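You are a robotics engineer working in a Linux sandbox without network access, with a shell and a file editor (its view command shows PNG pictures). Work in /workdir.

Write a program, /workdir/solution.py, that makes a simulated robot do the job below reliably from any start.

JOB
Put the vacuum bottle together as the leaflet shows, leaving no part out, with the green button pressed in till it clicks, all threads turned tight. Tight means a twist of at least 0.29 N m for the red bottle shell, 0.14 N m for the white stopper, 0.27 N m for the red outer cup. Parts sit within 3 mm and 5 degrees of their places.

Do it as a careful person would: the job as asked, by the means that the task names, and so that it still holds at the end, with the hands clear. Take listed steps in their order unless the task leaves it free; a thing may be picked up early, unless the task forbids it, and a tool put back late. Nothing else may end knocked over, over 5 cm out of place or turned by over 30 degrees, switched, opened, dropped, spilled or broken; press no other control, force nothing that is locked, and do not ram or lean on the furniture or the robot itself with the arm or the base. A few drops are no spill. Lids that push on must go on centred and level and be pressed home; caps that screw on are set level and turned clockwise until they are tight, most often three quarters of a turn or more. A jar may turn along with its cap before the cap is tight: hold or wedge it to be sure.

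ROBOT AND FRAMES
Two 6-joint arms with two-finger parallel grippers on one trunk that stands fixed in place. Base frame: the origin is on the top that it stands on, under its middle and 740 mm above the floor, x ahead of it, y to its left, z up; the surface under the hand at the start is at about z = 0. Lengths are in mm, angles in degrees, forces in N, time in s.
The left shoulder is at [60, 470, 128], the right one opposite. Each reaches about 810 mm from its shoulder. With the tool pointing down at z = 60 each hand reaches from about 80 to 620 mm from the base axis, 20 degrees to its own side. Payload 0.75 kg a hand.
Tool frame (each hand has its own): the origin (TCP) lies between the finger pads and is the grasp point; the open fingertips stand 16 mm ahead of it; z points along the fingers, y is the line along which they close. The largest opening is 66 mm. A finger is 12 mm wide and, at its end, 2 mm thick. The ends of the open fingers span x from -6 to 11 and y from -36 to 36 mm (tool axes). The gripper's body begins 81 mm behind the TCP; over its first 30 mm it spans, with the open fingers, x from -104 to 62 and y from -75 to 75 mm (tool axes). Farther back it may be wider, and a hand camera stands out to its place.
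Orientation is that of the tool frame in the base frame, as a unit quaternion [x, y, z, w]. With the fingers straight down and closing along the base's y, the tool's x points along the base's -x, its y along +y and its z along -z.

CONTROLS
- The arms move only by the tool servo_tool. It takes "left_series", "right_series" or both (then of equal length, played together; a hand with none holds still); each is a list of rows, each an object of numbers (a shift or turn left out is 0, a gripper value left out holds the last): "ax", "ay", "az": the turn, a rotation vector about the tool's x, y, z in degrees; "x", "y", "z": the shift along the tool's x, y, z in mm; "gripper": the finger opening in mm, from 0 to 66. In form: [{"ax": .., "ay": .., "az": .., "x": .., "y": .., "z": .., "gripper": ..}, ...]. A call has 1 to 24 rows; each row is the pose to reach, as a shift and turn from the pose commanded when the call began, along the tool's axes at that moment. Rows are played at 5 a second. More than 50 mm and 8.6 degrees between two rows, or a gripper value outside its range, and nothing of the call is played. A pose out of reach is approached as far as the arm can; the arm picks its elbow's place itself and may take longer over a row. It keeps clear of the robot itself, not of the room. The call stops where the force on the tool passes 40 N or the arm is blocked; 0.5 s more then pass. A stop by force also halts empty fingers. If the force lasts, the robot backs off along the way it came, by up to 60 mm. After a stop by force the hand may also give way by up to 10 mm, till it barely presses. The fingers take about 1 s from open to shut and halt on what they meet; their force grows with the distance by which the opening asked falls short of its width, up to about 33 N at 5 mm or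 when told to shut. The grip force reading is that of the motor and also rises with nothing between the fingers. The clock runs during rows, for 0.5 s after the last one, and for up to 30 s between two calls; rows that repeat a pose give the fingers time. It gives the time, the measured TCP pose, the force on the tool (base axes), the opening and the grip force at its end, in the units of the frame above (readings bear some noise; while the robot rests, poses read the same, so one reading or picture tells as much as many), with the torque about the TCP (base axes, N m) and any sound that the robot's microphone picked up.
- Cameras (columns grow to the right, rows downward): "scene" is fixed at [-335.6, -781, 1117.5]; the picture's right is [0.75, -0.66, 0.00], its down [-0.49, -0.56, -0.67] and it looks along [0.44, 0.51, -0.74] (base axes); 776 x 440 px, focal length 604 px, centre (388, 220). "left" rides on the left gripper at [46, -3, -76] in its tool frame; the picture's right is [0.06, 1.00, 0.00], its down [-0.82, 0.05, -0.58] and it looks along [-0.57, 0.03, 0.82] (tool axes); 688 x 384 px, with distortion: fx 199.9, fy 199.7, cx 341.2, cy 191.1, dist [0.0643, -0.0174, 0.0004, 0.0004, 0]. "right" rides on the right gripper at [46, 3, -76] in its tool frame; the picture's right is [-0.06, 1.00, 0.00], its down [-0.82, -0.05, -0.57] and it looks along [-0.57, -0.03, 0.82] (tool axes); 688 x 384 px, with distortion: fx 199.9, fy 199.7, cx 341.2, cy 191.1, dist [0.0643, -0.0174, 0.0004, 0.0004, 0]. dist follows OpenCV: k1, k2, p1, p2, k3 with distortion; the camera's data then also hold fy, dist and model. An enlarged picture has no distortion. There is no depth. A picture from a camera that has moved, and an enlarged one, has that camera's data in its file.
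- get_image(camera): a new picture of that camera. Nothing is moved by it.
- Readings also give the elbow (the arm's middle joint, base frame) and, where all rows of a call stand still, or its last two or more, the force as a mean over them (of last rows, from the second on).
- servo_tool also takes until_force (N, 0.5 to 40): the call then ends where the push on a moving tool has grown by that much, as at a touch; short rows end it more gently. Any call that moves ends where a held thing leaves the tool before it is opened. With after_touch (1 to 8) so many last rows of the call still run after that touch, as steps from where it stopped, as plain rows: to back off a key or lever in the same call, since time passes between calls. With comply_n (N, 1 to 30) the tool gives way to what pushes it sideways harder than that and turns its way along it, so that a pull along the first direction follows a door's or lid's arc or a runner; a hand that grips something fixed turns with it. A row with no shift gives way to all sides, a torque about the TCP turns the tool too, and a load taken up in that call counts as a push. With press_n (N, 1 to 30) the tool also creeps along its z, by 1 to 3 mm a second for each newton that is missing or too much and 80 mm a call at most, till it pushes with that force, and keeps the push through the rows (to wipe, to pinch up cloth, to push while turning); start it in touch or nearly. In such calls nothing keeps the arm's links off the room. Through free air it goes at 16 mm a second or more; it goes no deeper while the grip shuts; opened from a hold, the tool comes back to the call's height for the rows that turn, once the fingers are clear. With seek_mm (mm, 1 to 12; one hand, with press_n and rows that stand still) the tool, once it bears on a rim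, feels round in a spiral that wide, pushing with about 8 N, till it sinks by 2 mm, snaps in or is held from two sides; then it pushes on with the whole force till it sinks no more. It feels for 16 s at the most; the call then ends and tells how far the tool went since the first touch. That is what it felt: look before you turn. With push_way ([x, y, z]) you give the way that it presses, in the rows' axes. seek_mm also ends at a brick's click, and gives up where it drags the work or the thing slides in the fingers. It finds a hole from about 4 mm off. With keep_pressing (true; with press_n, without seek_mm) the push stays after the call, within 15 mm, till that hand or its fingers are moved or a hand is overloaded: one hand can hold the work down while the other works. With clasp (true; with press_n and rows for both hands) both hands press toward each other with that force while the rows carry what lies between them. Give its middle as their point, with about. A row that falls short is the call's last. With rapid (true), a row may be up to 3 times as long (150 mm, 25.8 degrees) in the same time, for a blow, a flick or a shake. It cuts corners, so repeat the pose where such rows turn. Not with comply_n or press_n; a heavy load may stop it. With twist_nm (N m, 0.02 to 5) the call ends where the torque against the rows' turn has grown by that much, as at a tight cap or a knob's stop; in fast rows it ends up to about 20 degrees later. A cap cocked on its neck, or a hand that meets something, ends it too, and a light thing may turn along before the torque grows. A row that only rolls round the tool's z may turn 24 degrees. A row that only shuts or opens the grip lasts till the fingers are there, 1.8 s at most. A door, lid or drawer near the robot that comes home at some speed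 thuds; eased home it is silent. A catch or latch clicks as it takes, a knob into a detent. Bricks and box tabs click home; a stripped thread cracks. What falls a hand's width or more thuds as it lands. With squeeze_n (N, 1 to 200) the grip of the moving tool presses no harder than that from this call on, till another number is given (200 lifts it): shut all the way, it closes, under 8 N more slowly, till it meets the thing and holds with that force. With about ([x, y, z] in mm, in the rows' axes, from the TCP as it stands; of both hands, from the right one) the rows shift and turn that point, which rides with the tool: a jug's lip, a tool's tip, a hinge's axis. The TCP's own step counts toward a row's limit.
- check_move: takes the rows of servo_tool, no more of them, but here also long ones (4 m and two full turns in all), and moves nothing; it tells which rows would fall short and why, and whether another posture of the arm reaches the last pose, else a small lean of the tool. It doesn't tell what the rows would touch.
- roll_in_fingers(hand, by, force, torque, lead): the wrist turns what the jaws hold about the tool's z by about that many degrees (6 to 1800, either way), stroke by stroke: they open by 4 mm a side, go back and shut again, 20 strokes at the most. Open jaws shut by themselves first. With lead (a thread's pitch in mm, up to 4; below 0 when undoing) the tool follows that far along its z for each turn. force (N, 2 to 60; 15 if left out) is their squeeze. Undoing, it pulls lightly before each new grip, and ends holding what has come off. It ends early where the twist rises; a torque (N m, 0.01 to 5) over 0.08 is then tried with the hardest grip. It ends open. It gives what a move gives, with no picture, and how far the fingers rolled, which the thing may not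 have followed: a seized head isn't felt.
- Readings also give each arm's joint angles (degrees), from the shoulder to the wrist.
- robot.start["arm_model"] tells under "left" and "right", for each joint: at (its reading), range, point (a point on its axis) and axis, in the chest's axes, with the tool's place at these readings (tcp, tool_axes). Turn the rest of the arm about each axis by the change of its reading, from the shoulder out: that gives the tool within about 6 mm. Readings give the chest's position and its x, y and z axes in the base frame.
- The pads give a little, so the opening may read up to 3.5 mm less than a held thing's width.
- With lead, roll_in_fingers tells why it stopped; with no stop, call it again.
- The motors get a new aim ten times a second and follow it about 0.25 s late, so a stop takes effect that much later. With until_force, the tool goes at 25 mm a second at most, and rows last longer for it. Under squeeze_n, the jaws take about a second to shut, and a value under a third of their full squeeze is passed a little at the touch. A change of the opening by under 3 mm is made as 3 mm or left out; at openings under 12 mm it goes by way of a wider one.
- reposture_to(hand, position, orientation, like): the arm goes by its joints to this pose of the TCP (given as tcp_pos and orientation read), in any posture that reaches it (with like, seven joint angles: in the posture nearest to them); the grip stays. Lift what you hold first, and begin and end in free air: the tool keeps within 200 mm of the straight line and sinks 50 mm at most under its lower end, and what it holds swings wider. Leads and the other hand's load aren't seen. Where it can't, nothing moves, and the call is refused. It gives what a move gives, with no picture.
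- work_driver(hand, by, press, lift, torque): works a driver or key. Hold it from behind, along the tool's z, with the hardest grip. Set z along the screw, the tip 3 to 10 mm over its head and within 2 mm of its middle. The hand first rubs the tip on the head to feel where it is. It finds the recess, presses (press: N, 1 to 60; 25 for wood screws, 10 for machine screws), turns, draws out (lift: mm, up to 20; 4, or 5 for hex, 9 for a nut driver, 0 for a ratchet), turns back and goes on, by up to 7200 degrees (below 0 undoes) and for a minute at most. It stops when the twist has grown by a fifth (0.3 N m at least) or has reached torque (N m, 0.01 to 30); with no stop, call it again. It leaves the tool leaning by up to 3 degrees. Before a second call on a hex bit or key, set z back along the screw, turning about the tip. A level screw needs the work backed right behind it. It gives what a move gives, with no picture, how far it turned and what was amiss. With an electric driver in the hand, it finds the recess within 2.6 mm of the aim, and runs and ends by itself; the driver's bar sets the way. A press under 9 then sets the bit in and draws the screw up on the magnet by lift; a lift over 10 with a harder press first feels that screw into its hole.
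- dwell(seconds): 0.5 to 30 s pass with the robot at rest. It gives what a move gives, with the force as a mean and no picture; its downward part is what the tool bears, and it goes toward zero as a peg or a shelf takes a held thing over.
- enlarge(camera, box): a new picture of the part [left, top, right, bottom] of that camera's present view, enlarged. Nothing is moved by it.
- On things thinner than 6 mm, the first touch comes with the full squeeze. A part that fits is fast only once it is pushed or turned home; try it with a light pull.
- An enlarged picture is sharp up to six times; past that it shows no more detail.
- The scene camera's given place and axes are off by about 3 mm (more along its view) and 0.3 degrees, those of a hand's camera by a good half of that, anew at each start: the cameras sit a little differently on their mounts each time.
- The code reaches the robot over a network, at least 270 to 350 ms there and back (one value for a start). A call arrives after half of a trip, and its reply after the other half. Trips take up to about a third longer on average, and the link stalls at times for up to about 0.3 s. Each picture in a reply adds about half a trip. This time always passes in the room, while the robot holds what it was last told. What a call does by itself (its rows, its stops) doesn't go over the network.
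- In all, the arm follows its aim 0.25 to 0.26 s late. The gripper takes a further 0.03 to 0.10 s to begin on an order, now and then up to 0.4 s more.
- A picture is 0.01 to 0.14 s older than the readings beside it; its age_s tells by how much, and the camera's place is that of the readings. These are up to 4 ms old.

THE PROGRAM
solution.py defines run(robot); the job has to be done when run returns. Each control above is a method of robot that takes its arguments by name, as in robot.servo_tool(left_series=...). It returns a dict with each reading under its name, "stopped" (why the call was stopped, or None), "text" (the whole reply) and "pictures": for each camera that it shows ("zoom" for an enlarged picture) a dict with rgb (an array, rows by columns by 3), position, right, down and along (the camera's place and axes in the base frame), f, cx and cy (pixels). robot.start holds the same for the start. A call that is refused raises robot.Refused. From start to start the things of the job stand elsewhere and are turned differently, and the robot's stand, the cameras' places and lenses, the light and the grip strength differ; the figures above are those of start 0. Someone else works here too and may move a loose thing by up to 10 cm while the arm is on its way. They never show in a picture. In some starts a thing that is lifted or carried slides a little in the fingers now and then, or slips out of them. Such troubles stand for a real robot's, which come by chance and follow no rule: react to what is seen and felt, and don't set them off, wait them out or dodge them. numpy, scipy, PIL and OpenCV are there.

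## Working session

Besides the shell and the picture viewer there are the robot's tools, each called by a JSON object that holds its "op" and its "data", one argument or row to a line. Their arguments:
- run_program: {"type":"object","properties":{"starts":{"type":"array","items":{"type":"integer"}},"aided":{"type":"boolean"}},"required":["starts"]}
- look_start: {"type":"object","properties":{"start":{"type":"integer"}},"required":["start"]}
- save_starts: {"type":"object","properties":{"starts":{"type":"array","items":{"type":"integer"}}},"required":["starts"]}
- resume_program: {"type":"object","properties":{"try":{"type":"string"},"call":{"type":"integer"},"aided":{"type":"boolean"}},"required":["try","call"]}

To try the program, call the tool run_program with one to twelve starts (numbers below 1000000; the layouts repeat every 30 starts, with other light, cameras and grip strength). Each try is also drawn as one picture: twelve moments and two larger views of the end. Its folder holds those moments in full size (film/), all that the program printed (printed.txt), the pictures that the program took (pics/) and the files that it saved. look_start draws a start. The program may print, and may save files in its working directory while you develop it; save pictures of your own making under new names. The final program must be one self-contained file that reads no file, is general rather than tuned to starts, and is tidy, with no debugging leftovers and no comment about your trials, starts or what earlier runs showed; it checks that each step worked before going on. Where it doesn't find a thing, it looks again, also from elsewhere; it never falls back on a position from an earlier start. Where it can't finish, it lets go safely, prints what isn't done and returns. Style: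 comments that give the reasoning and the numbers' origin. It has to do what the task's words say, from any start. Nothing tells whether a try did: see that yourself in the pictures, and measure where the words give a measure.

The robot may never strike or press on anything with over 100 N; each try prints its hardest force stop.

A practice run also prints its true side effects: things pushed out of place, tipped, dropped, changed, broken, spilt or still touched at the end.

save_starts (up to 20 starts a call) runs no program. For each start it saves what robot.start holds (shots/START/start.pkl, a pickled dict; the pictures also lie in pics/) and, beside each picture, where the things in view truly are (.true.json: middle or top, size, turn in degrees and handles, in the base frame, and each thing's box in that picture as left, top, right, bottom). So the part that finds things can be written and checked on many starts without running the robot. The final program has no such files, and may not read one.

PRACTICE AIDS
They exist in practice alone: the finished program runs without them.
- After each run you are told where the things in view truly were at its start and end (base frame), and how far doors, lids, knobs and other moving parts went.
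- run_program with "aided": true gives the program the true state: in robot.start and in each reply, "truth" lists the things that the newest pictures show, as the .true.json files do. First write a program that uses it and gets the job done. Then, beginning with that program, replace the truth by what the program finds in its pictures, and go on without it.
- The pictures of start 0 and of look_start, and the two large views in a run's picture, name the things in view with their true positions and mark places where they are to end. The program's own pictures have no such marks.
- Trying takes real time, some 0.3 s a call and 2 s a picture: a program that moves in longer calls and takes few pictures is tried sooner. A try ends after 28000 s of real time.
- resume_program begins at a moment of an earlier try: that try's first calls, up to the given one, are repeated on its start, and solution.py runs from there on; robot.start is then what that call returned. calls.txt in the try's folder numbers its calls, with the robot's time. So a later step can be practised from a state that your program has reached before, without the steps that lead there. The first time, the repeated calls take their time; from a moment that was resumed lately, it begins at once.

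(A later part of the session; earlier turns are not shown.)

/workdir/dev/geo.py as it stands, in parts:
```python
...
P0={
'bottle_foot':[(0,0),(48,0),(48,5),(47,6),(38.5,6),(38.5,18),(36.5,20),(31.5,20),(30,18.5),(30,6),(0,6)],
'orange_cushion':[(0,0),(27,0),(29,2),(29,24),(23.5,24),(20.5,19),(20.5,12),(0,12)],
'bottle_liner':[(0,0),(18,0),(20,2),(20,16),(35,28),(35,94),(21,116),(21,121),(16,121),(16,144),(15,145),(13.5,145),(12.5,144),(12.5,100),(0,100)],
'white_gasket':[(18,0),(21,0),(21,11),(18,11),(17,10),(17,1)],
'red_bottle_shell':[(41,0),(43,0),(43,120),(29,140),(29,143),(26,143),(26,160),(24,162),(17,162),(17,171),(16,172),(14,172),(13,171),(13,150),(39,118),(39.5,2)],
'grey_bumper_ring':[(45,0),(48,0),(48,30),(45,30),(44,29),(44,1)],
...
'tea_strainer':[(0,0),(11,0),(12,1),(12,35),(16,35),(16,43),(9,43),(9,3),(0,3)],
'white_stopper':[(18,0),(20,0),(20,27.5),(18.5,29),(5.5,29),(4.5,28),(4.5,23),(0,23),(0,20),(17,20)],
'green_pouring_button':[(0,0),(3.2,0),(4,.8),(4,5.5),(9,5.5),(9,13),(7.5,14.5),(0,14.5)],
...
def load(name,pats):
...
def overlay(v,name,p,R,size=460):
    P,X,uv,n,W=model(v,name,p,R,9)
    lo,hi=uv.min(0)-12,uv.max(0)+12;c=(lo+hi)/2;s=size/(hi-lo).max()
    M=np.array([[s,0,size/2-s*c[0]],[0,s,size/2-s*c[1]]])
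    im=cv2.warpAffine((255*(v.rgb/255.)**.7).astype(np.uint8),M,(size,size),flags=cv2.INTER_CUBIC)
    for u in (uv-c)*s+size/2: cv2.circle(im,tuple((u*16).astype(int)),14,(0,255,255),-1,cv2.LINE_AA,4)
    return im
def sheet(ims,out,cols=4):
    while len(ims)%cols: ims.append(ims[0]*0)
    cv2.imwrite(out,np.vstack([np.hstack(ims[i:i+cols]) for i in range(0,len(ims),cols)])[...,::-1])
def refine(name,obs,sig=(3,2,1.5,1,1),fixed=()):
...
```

View /tmp/a.png

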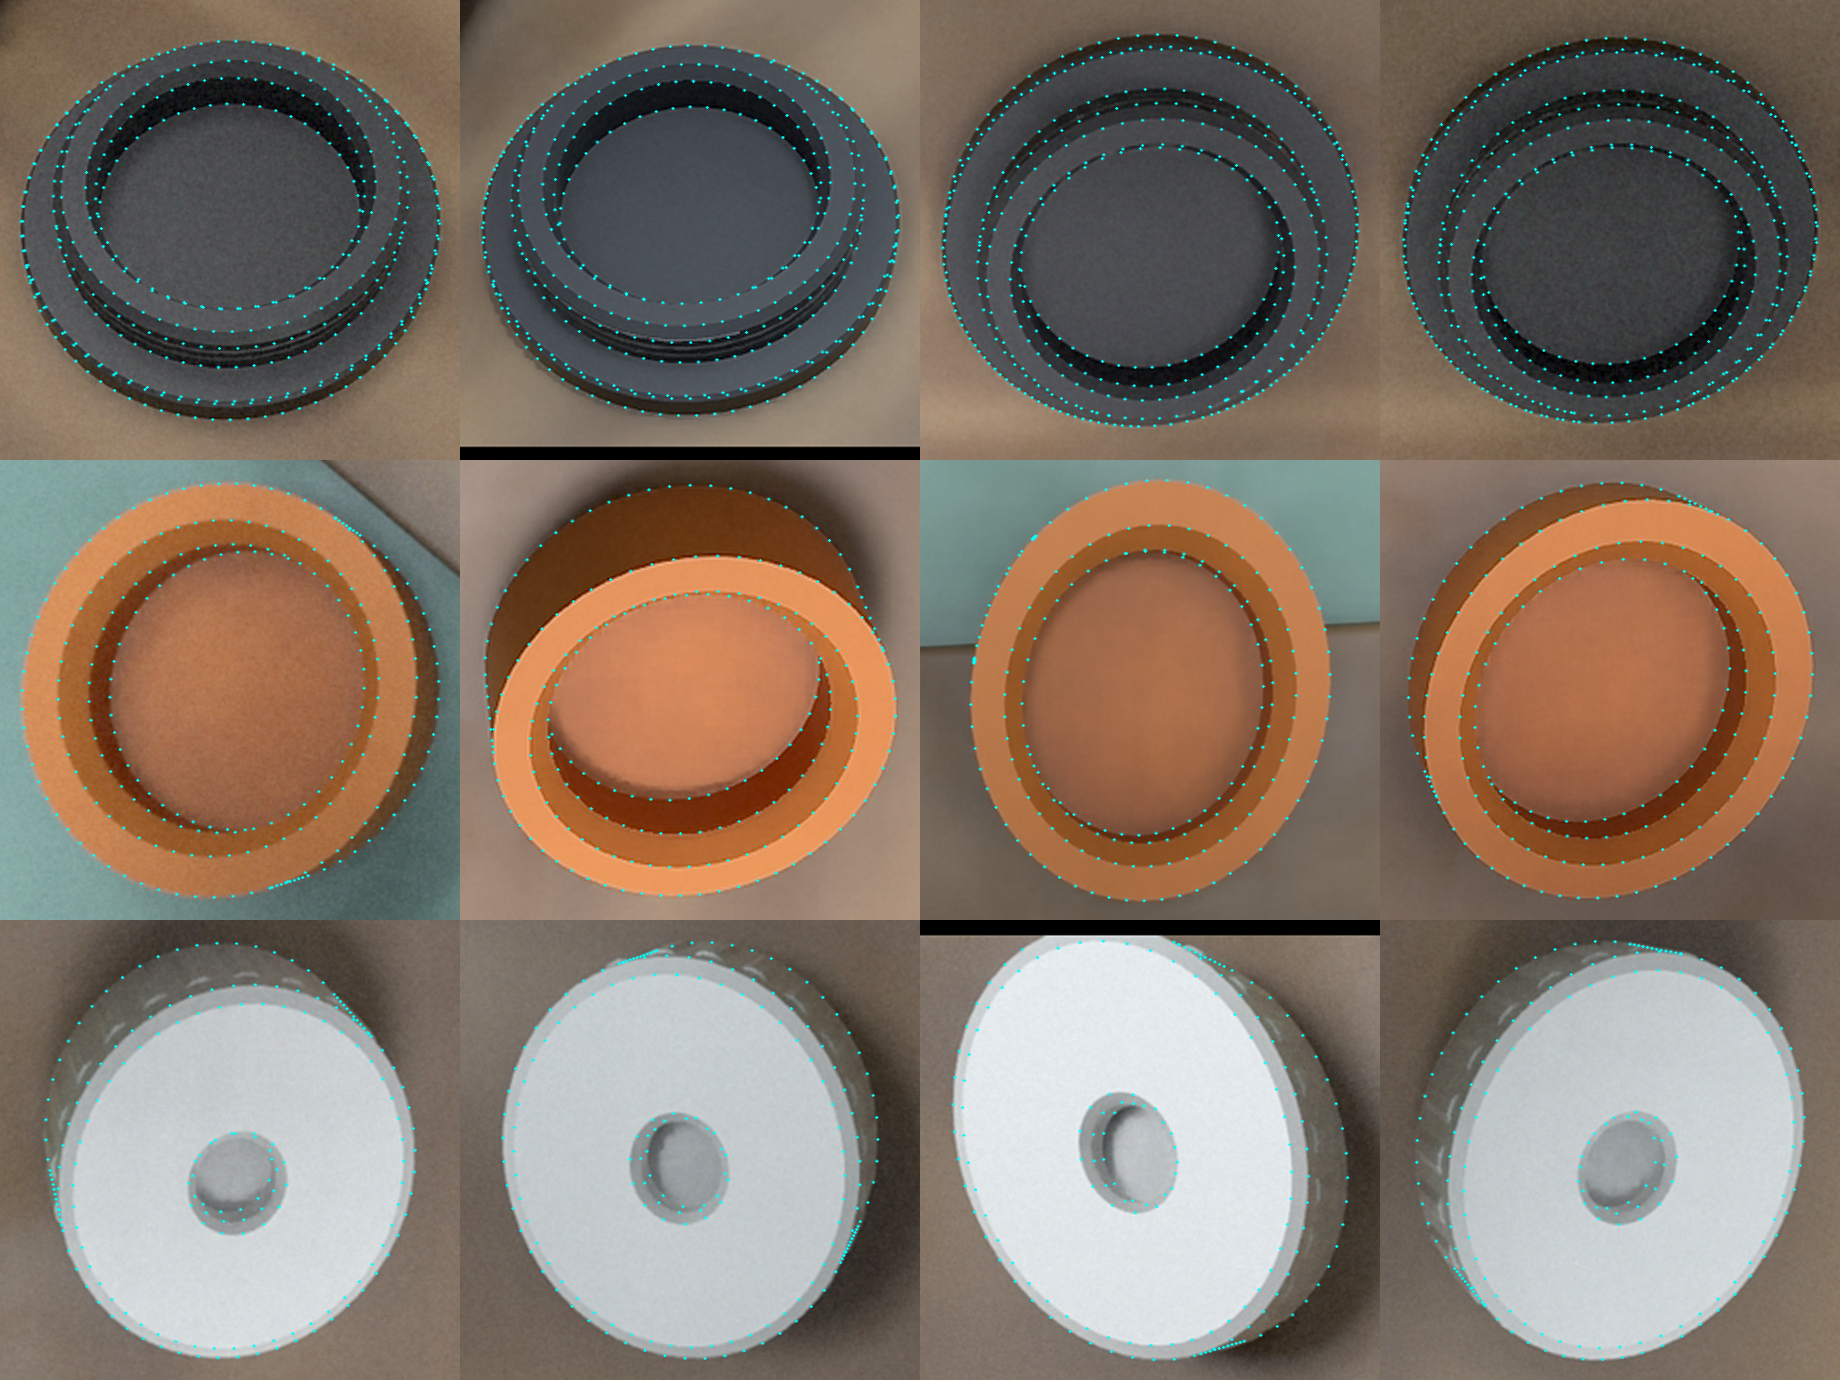

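```bash
cd /workdir; python3 - <<'EOF'
import re
s=open('dev/geo.py').read()
s=s.replace("[(0,0),(48,0),(48,5),(47,6),(38.5,6),(38.5,18),(36.5,20),(31.5,20),(30,18.5),(30,6),(0,6)]","[(0,0),(48,0),(48,8),(39.5,8),(39.5,16.8),(37.4,20),(31.9,20),(29.9,16.9),(29.9,8),(0,8)]")
s=s.replace("[(0,0),(27,0),(29,2),(29,24),(23.5,24),(20.5,19),(20.5,12),(0,12)]","[(0,0),(27,0),(29,1.9),(29,24),(23.6,24),(20.6,19.4),(20.6,10),(0,10)]")
s=s.replace("(20,27.5),(18.5,29),(5.5,29),(4.5,28),(4.5,23),(0,23)","(20,27.4),(18.4,29),(5.5,29),(4.0,26.8),(4.0,22.5),(0,22.5)")
open('dev/geo.py','w').write(s)
EOF
python3 dev/geo.py 1 white_stopper white_gasket grey_bumper_ring yellow_carrying_ring cream_inner_cup red_outer_cup | grep '#'; python3 dev/geo.py 3 bottle_liner red_bottle_shell tea_strainer green_pouring_button
```

```text
white_stopper 9 (18.0,0.0)#0 (20.0,0.0)#627 (20.0,27.3)#1470 (18.4,29.0)#980 (5.5,29.0)#341 (4.6,26.8)#160 (4.6,20.7)#49 (0.0,20.7)#0 (0.0,20.0)#0 (17.0,20.0)#0
white_stopper 9 (18.0,0.0)#0 (20.0,0.0)#627 (20.0,27.3)#1469 (18.4,29.0)#980 (5.5,29.0)#340 (4.8,26.3)#155 (4.8,20.6)#57 (0.0,20.6)#0 (0.0,20.0)#0 (17.0,20.0)#0
white_gasket 11 (18.7,-0.0)#17 (21.0,-0.0)#477 (21.0,11.0)#1739 (18.0,11.0)#1304 (16.9,9.4)#1260 (16.9,1.4)#557
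white_gasket 11 (18.7,-0.0)#0 (21.0,-0.0)#515 (21.0,11.0)#1751 (18.0,11.0)#1302 (16.9,9.4)#1262 (17.1,0.9)#486
grey_bumper_ring 10 (44.9,0.0)#56 (48.0,0.0)#943 (48.0,30.0)#2001 (44.9,30.0)#1709 (44.0,27.7)#1309 (44.0,0.9)#945
grey_bumper_ring 10 (44.9,0.0)#55 (48.0,0.0)#943 (48.0,30.0)#2000 (44.9,30.0)#1708 (44.0,27.7)#1293 (44.0,0.8)#945
yellow_carrying_ring 6 (26.4,0.0)#39 (31.0,0.0)#277 (31.0,8.0)#742 (26.5,8.0)#627 (26.4,7.0)#0 (26.4,0.1)#272
yellow_carrying_ring 6 (26.5,0.0)#274 (31.0,0.0)#270 (31.0,8.0)#743 (26.5,8.0)#602 (26.8,6.4)#169 (26.8,-0.6)#258
cream_inner_cup 9 (22.0,-0.0)#0 (24.0,-0.0)#729 (24.0,41.8)#1417 (22.0,44.0)#810 (0.0,44.0)#0 (0.0,41.0)#0 (21.0,41.0)#0
cream_inner_cup 9 (22.0,-0.0)#0 (24.0,-0.0)#729 (24.0,41.8)#1416 (22.0,44.0)#812 (0.0,44.0)#0 (0.0,41.0)#0 (21.0,41.0)#0
red_outer_cup 4 (27.0,-0.0)#0 (29.5,-0.0)#383 (29.5,62.7)#504 (27.6,65.0)#347 (0.0,65.0)#0 (0.0,62.0)#0 (26.5,62.0)#0
red_outer_cup 4 (27.0,-0.0)#0 (29.5,-0.0)#383 (29.5,62.7)#502 (27.6,65.0)#347 (0.0,65.0)#0 (0.0,62.0)#0 (26.5,62.0)#0
bottle_liner [0.54, 0.53, 0.52, 0.52, 0.52, 0.51, 0.5, 0.49, 0.49, 0.48, 0.47, 0.44, 0.42, 0.41, 0.37, 0.34, 0.31]
bottle_liner 16 (0.0,0.0)#0 (18.0,0.0)#0 (20.2,1.6)#92 (20.2,16.1)#21 (35.0,28.2)#741 (35.0,94.8)#873 (21.2,116.7)#258 (21.2,121.4)#337 (16.0,121.4)#196 (16.0,144.2)#340 (15.0,145.0)#341 (14.1,145.0)#276 (12.6,143.4)#217 (12.6,100.4)#1 (0.0,100.4)#0
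bottle_liner 16 (0.0,0.0)#0 (18.0,0.0)#0 (20.2,0.6)#93 (20.2,15.9)#20 (35.0,28.0)#756 (35.0,95.5)#905 (20.7,116.7)#232 (21.4,121.9)#373 (15.8,121.9)#177 (15.8,144.4)#355 (14.9,145.0)#332 (14.4,145.0)#329 (12.8,143.2)#237 (12.8,100.1)#1 (0.0,100.1)#0
red_bottle_shell [0.53, 0.5, 0.46, 0.45, 0.45, 0.45, 0.44, 0.44, 0.43, 0.42, 0.38, 0.36, 0.35, 0.35, 0.33, 0.31, 0.3, 0.3, 0.29, 0.26]
red_bottle_shell 15 (41.0,0.0)#330 (43.0,0.0)#1019 (43.0,119.1)#863 (28.8,138.6)#262 (28.8,141.9)#250 (25.2,141.9)#129 (25.2,159.3)#264 (23.5,161.3)#148 (16.5,161.3)#43 (16.5,170.9)#177 (15.3,172.0)#152 (14.0,172.0)#60 (13.0,171.8)#34 (13.0,150.7)#3 (37.9,117.0)#4 (39.6,1.8)#108
red_bottle_shell 15 (41.0,0.0)#326 (43.0,0.0)#1035 (43.0,118.7)#878 (28.7,138.0)#250 (28.7,141.3)#257 (25.0,141.3)#135 (25.0,158.7)#282 (23.2,160.6)#151 (16.4,160.6)#42 (16.4,170.8)#181 (15.0,172.0)#147 (14.0,172.0)#0 (13.5,172.1)#58 (13.5,150.0)#3 (37.4,116.7)#4 (39.7,1.9)#100
tea_strainer [0.66, 0.65, 0.58, 0.54, 0.52, 0.51, 0.51, 0.5, 0.49, 0.48, 0.46, 0.46, 0.45, 0.45, 0.44, 0.16]
tea_strainer 15 (0.0,0.0)#0 (11.1,0.0)#7 (11.9,0.7)#602 (11.9,33.9)#119 (16.0,33.9)#718 (16.0,43.0)#1508 (9.6,43.0)#907 (9.6,3.0)#0 (0.0,3.0)#0
tea_strainer 15 (0.0,-0.0)#0 (11.1,-0.0)#7 (11.8,0.6)#588 (11.8,33.9)#113 (16.0,33.9)#711 (16.0,43.0)#1512 (9.6,43.0)#910 (9.6,3.0)#0 (0.0,3.0)#0
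green_pouring_button [0.88, 0.86, 0.86, 0.83, 0.81, 0.81, 0.66]
green_pouring_button 7 (0.0,-0.0)#0 (2.9,-0.0)#14 (3.9,0.8)#25 (3.9,5.0)#18 (9.0,5.0)#271 (9.0,12.7)#467 (7.5,14.5)#340 (0.0,14.5)#0
green_pouring_button 7 (0.0,-0.0)#0 (2.9,-0.0)#13 (3.9,0.8)#24 (3.9,4.9)#18 (9.0,4.9)#271 (9.0,12.7)#469 (7.5,14.5)#343 (0.0,14.5)#0
```

View /tmp/a.png

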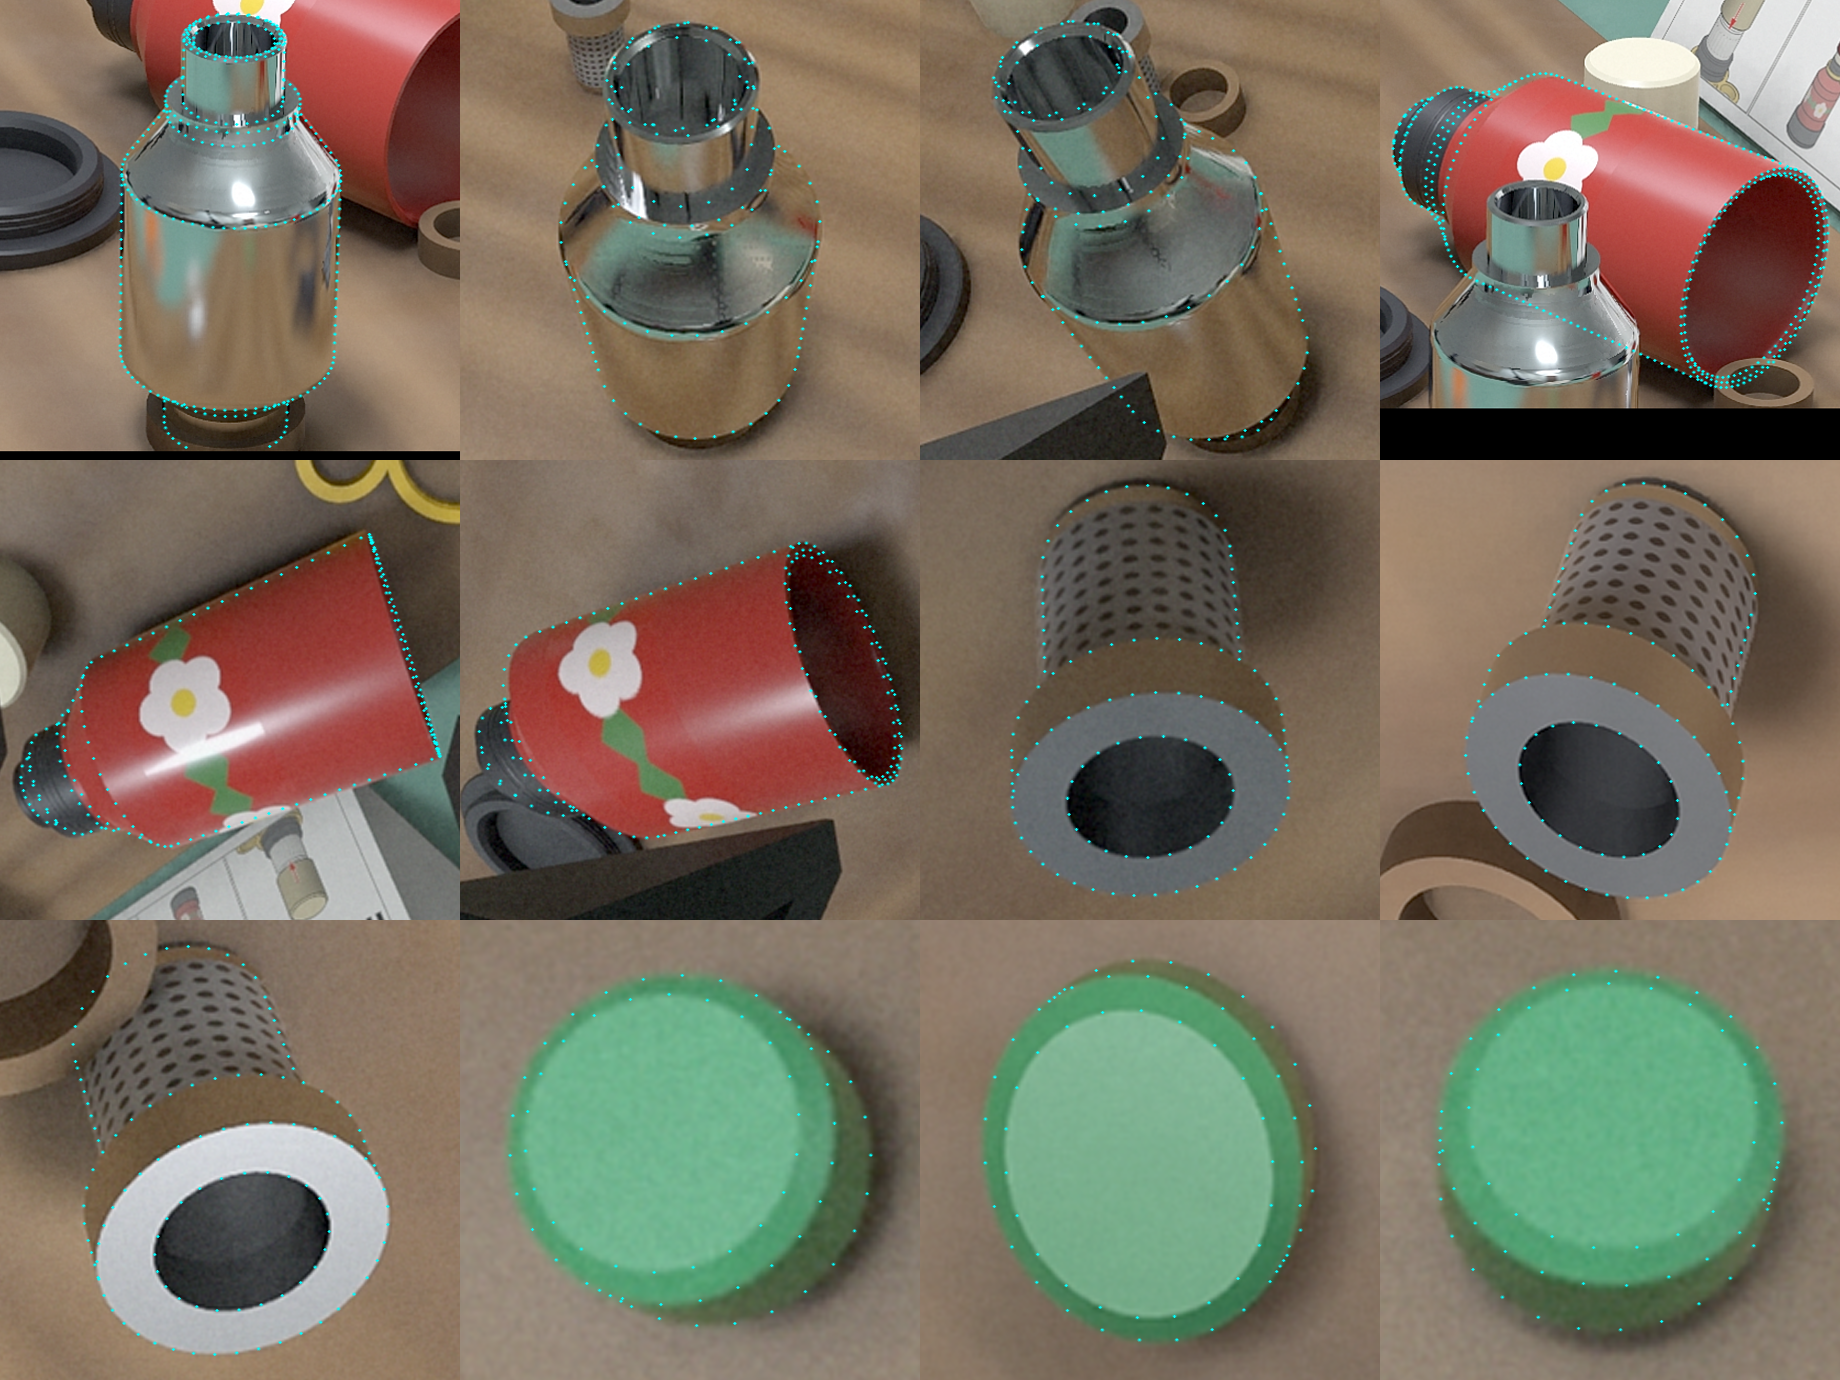

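```bash
cd /workdir; python3 - <<'EOF'
s=open('dev/geo.py').read()
s=s.replace("[(0,0),(18,0),(20,2),(20,16),(35,28),(35,94),(21,116),(21,121),(16,121),(16,144),(15,145),(13.5,145),(12.5,144),(12.5,100),(0,100)]","[(0,0),(18,0),(20,2),(20,16),(35,28),(35,94),(21,114),(21,118),(16,118),(16,143),(14.7,145),(12.7,145),(12.7,100),(0,100)]")
s=s.replace("[(41,0),(43,0),(43,120),(29,140),(29,143),(26,143),(26,160),(24,162),(17,162),(17,171),(16,172),(14,172),(13,171),(13,150),(39,118),(39.5,2)]","[(41,0),(43,0),(43,118),(29,136),(29,140),(25.5,140),(25.5,158),(23.5,160),(16.5,160),(16.5,170.5),(15.3,172),(13,172),(13,150),(39,118),(40,2)]")
open('dev/geo.py','w').write(s)
EOF
cat > /tmp/g.py <<'EOF'
import sys; sys.path.insert(0,'/workdir/dev')
from geo import *
ims=[]
for name,pats in(('bottle_liner',['006*/h*','007*/[lr]*','007_start13/s']),('red_bottle_shell',['006_start25/h*','007*/l0[12]','006_start22/h0[34]'])):
    obs=load(name,pats);obs.sort(key=lambda o:-o[3]);print([(o[0].file[14:32],round(float(o[3]),2)) for o in obs])
    obs=[o for o in obs if o[3]>.7*obs[0][3]]
    refine(name,obs);refine(name,obs)
    obs.sort(key=lambda o:-o[3]*o[0].f/np.linalg.norm(o[1]+o[2][:,2]*150-o[0].o))
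    ims+=[overlay(o[0],name,o[1],o[2],600) for o in obs[:3]]
sheet(ims,'/tmp/a.png',3)
EOF
python3 /tmp/g.py
```

```text
[('006_start22/h08_bo', 0.54), ('006_start25/h12_bo', 0.52), ('007_start13/r01_bo', 0.5), ('006_start22/h09_bo', 0.5), ('007_start22/r01_bo', 0.5), ('006_start10/h05_bo', 0.5), ('006_start10/h09_bo', 0.49), ('007_start22/r00_bo', 0.49), ('006_start25/h09_bo', 0.47), ('006_start22/h13_bo', 0.46), ('007_start22/r05_bo', 0.45), ('007_start13/r00_bo', 0.45), ('007_start13/s_bott', 0.44), ('006_start25/h10_bo', 0.4), ('006_start22/h05_bo', 0.39), ('007_start13/r02_bo', 0.33), ('006_start10/h12_bo', 0.32)]
bottle_liner 15 (0.0,0.0)#0 (18.0,0.0)#0 (20.1,1.5)#95 (20.1,15.8)#27 (35.0,27.8)#727 (35.0,94.5)#870 (20.9,114.8)#203 (20.9,118.4)#249 (15.9,118.4)#206 (15.9,143.2)#321 (14.5,145.0)#314 (12.7,145.0)#186 (12.7,99.0)#0 (0.0,99.0)#0
bottle_liner 15 (0.0,0.0)#0 (18.0,0.0)#0 (20.2,0.7)#98 (20.2,15.4)#20 (35.0,27.5)#737 (35.0,94.8)#876 (20.8,115.5)#209 (20.8,118.6)#236 (15.8,118.6)#211 (15.8,143.3)#326 (14.4,145.0)#309 (12.8,145.0)#192 (12.8,98.0)#1 (0.0,98.0)#0
[('006_start25/h02_re', 0.52), ('006_start25/h03_re', 0.49), ('006_start22/h04_re', 0.47), ('006_start22/h03_re', 0.47), ('007_start22/l01_re', 0.46), ('006_start25/h01_re', 0.43), ('006_start25/h12_re', 0.29), ('007_start13/l02_re', 0.27), ('006_start25/h05_re', 0.25)]
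red_bottle_shell 6 (41.0,-0.0)#0 (43.0,-0.0)#335 (43.0,116.4)#352 (28.5,135.0)#155 (28.5,138.6)#88 (25.2,138.6)#94 (25.2,158.4)#130 (24.0,160.0)#107 (16.6,160.0)#31 (16.6,170.7)#78 (15.8,172.0)#92 (13.6,172.0)#48 (13.6,149.8)#1 (39.0,118.0)#0 (40.0,2.0)#0
red_bottle_shell 6 (41.0,0.0)#0 (43.0,0.0)#344 (43.0,115.5)#369 (28.6,135.1)#145 (28.4,137.5)#106 (25.0,137.5)#102 (25.0,159.2)#132 (24.5,160.3)#127 (16.7,160.3)#33 (16.7,170.9)#70 (16.0,172.0)#82 (14.3,172.0)#54 (14.3,149.5)#2 (39.0,118.0)#0 (40.0,2.0)#0
```

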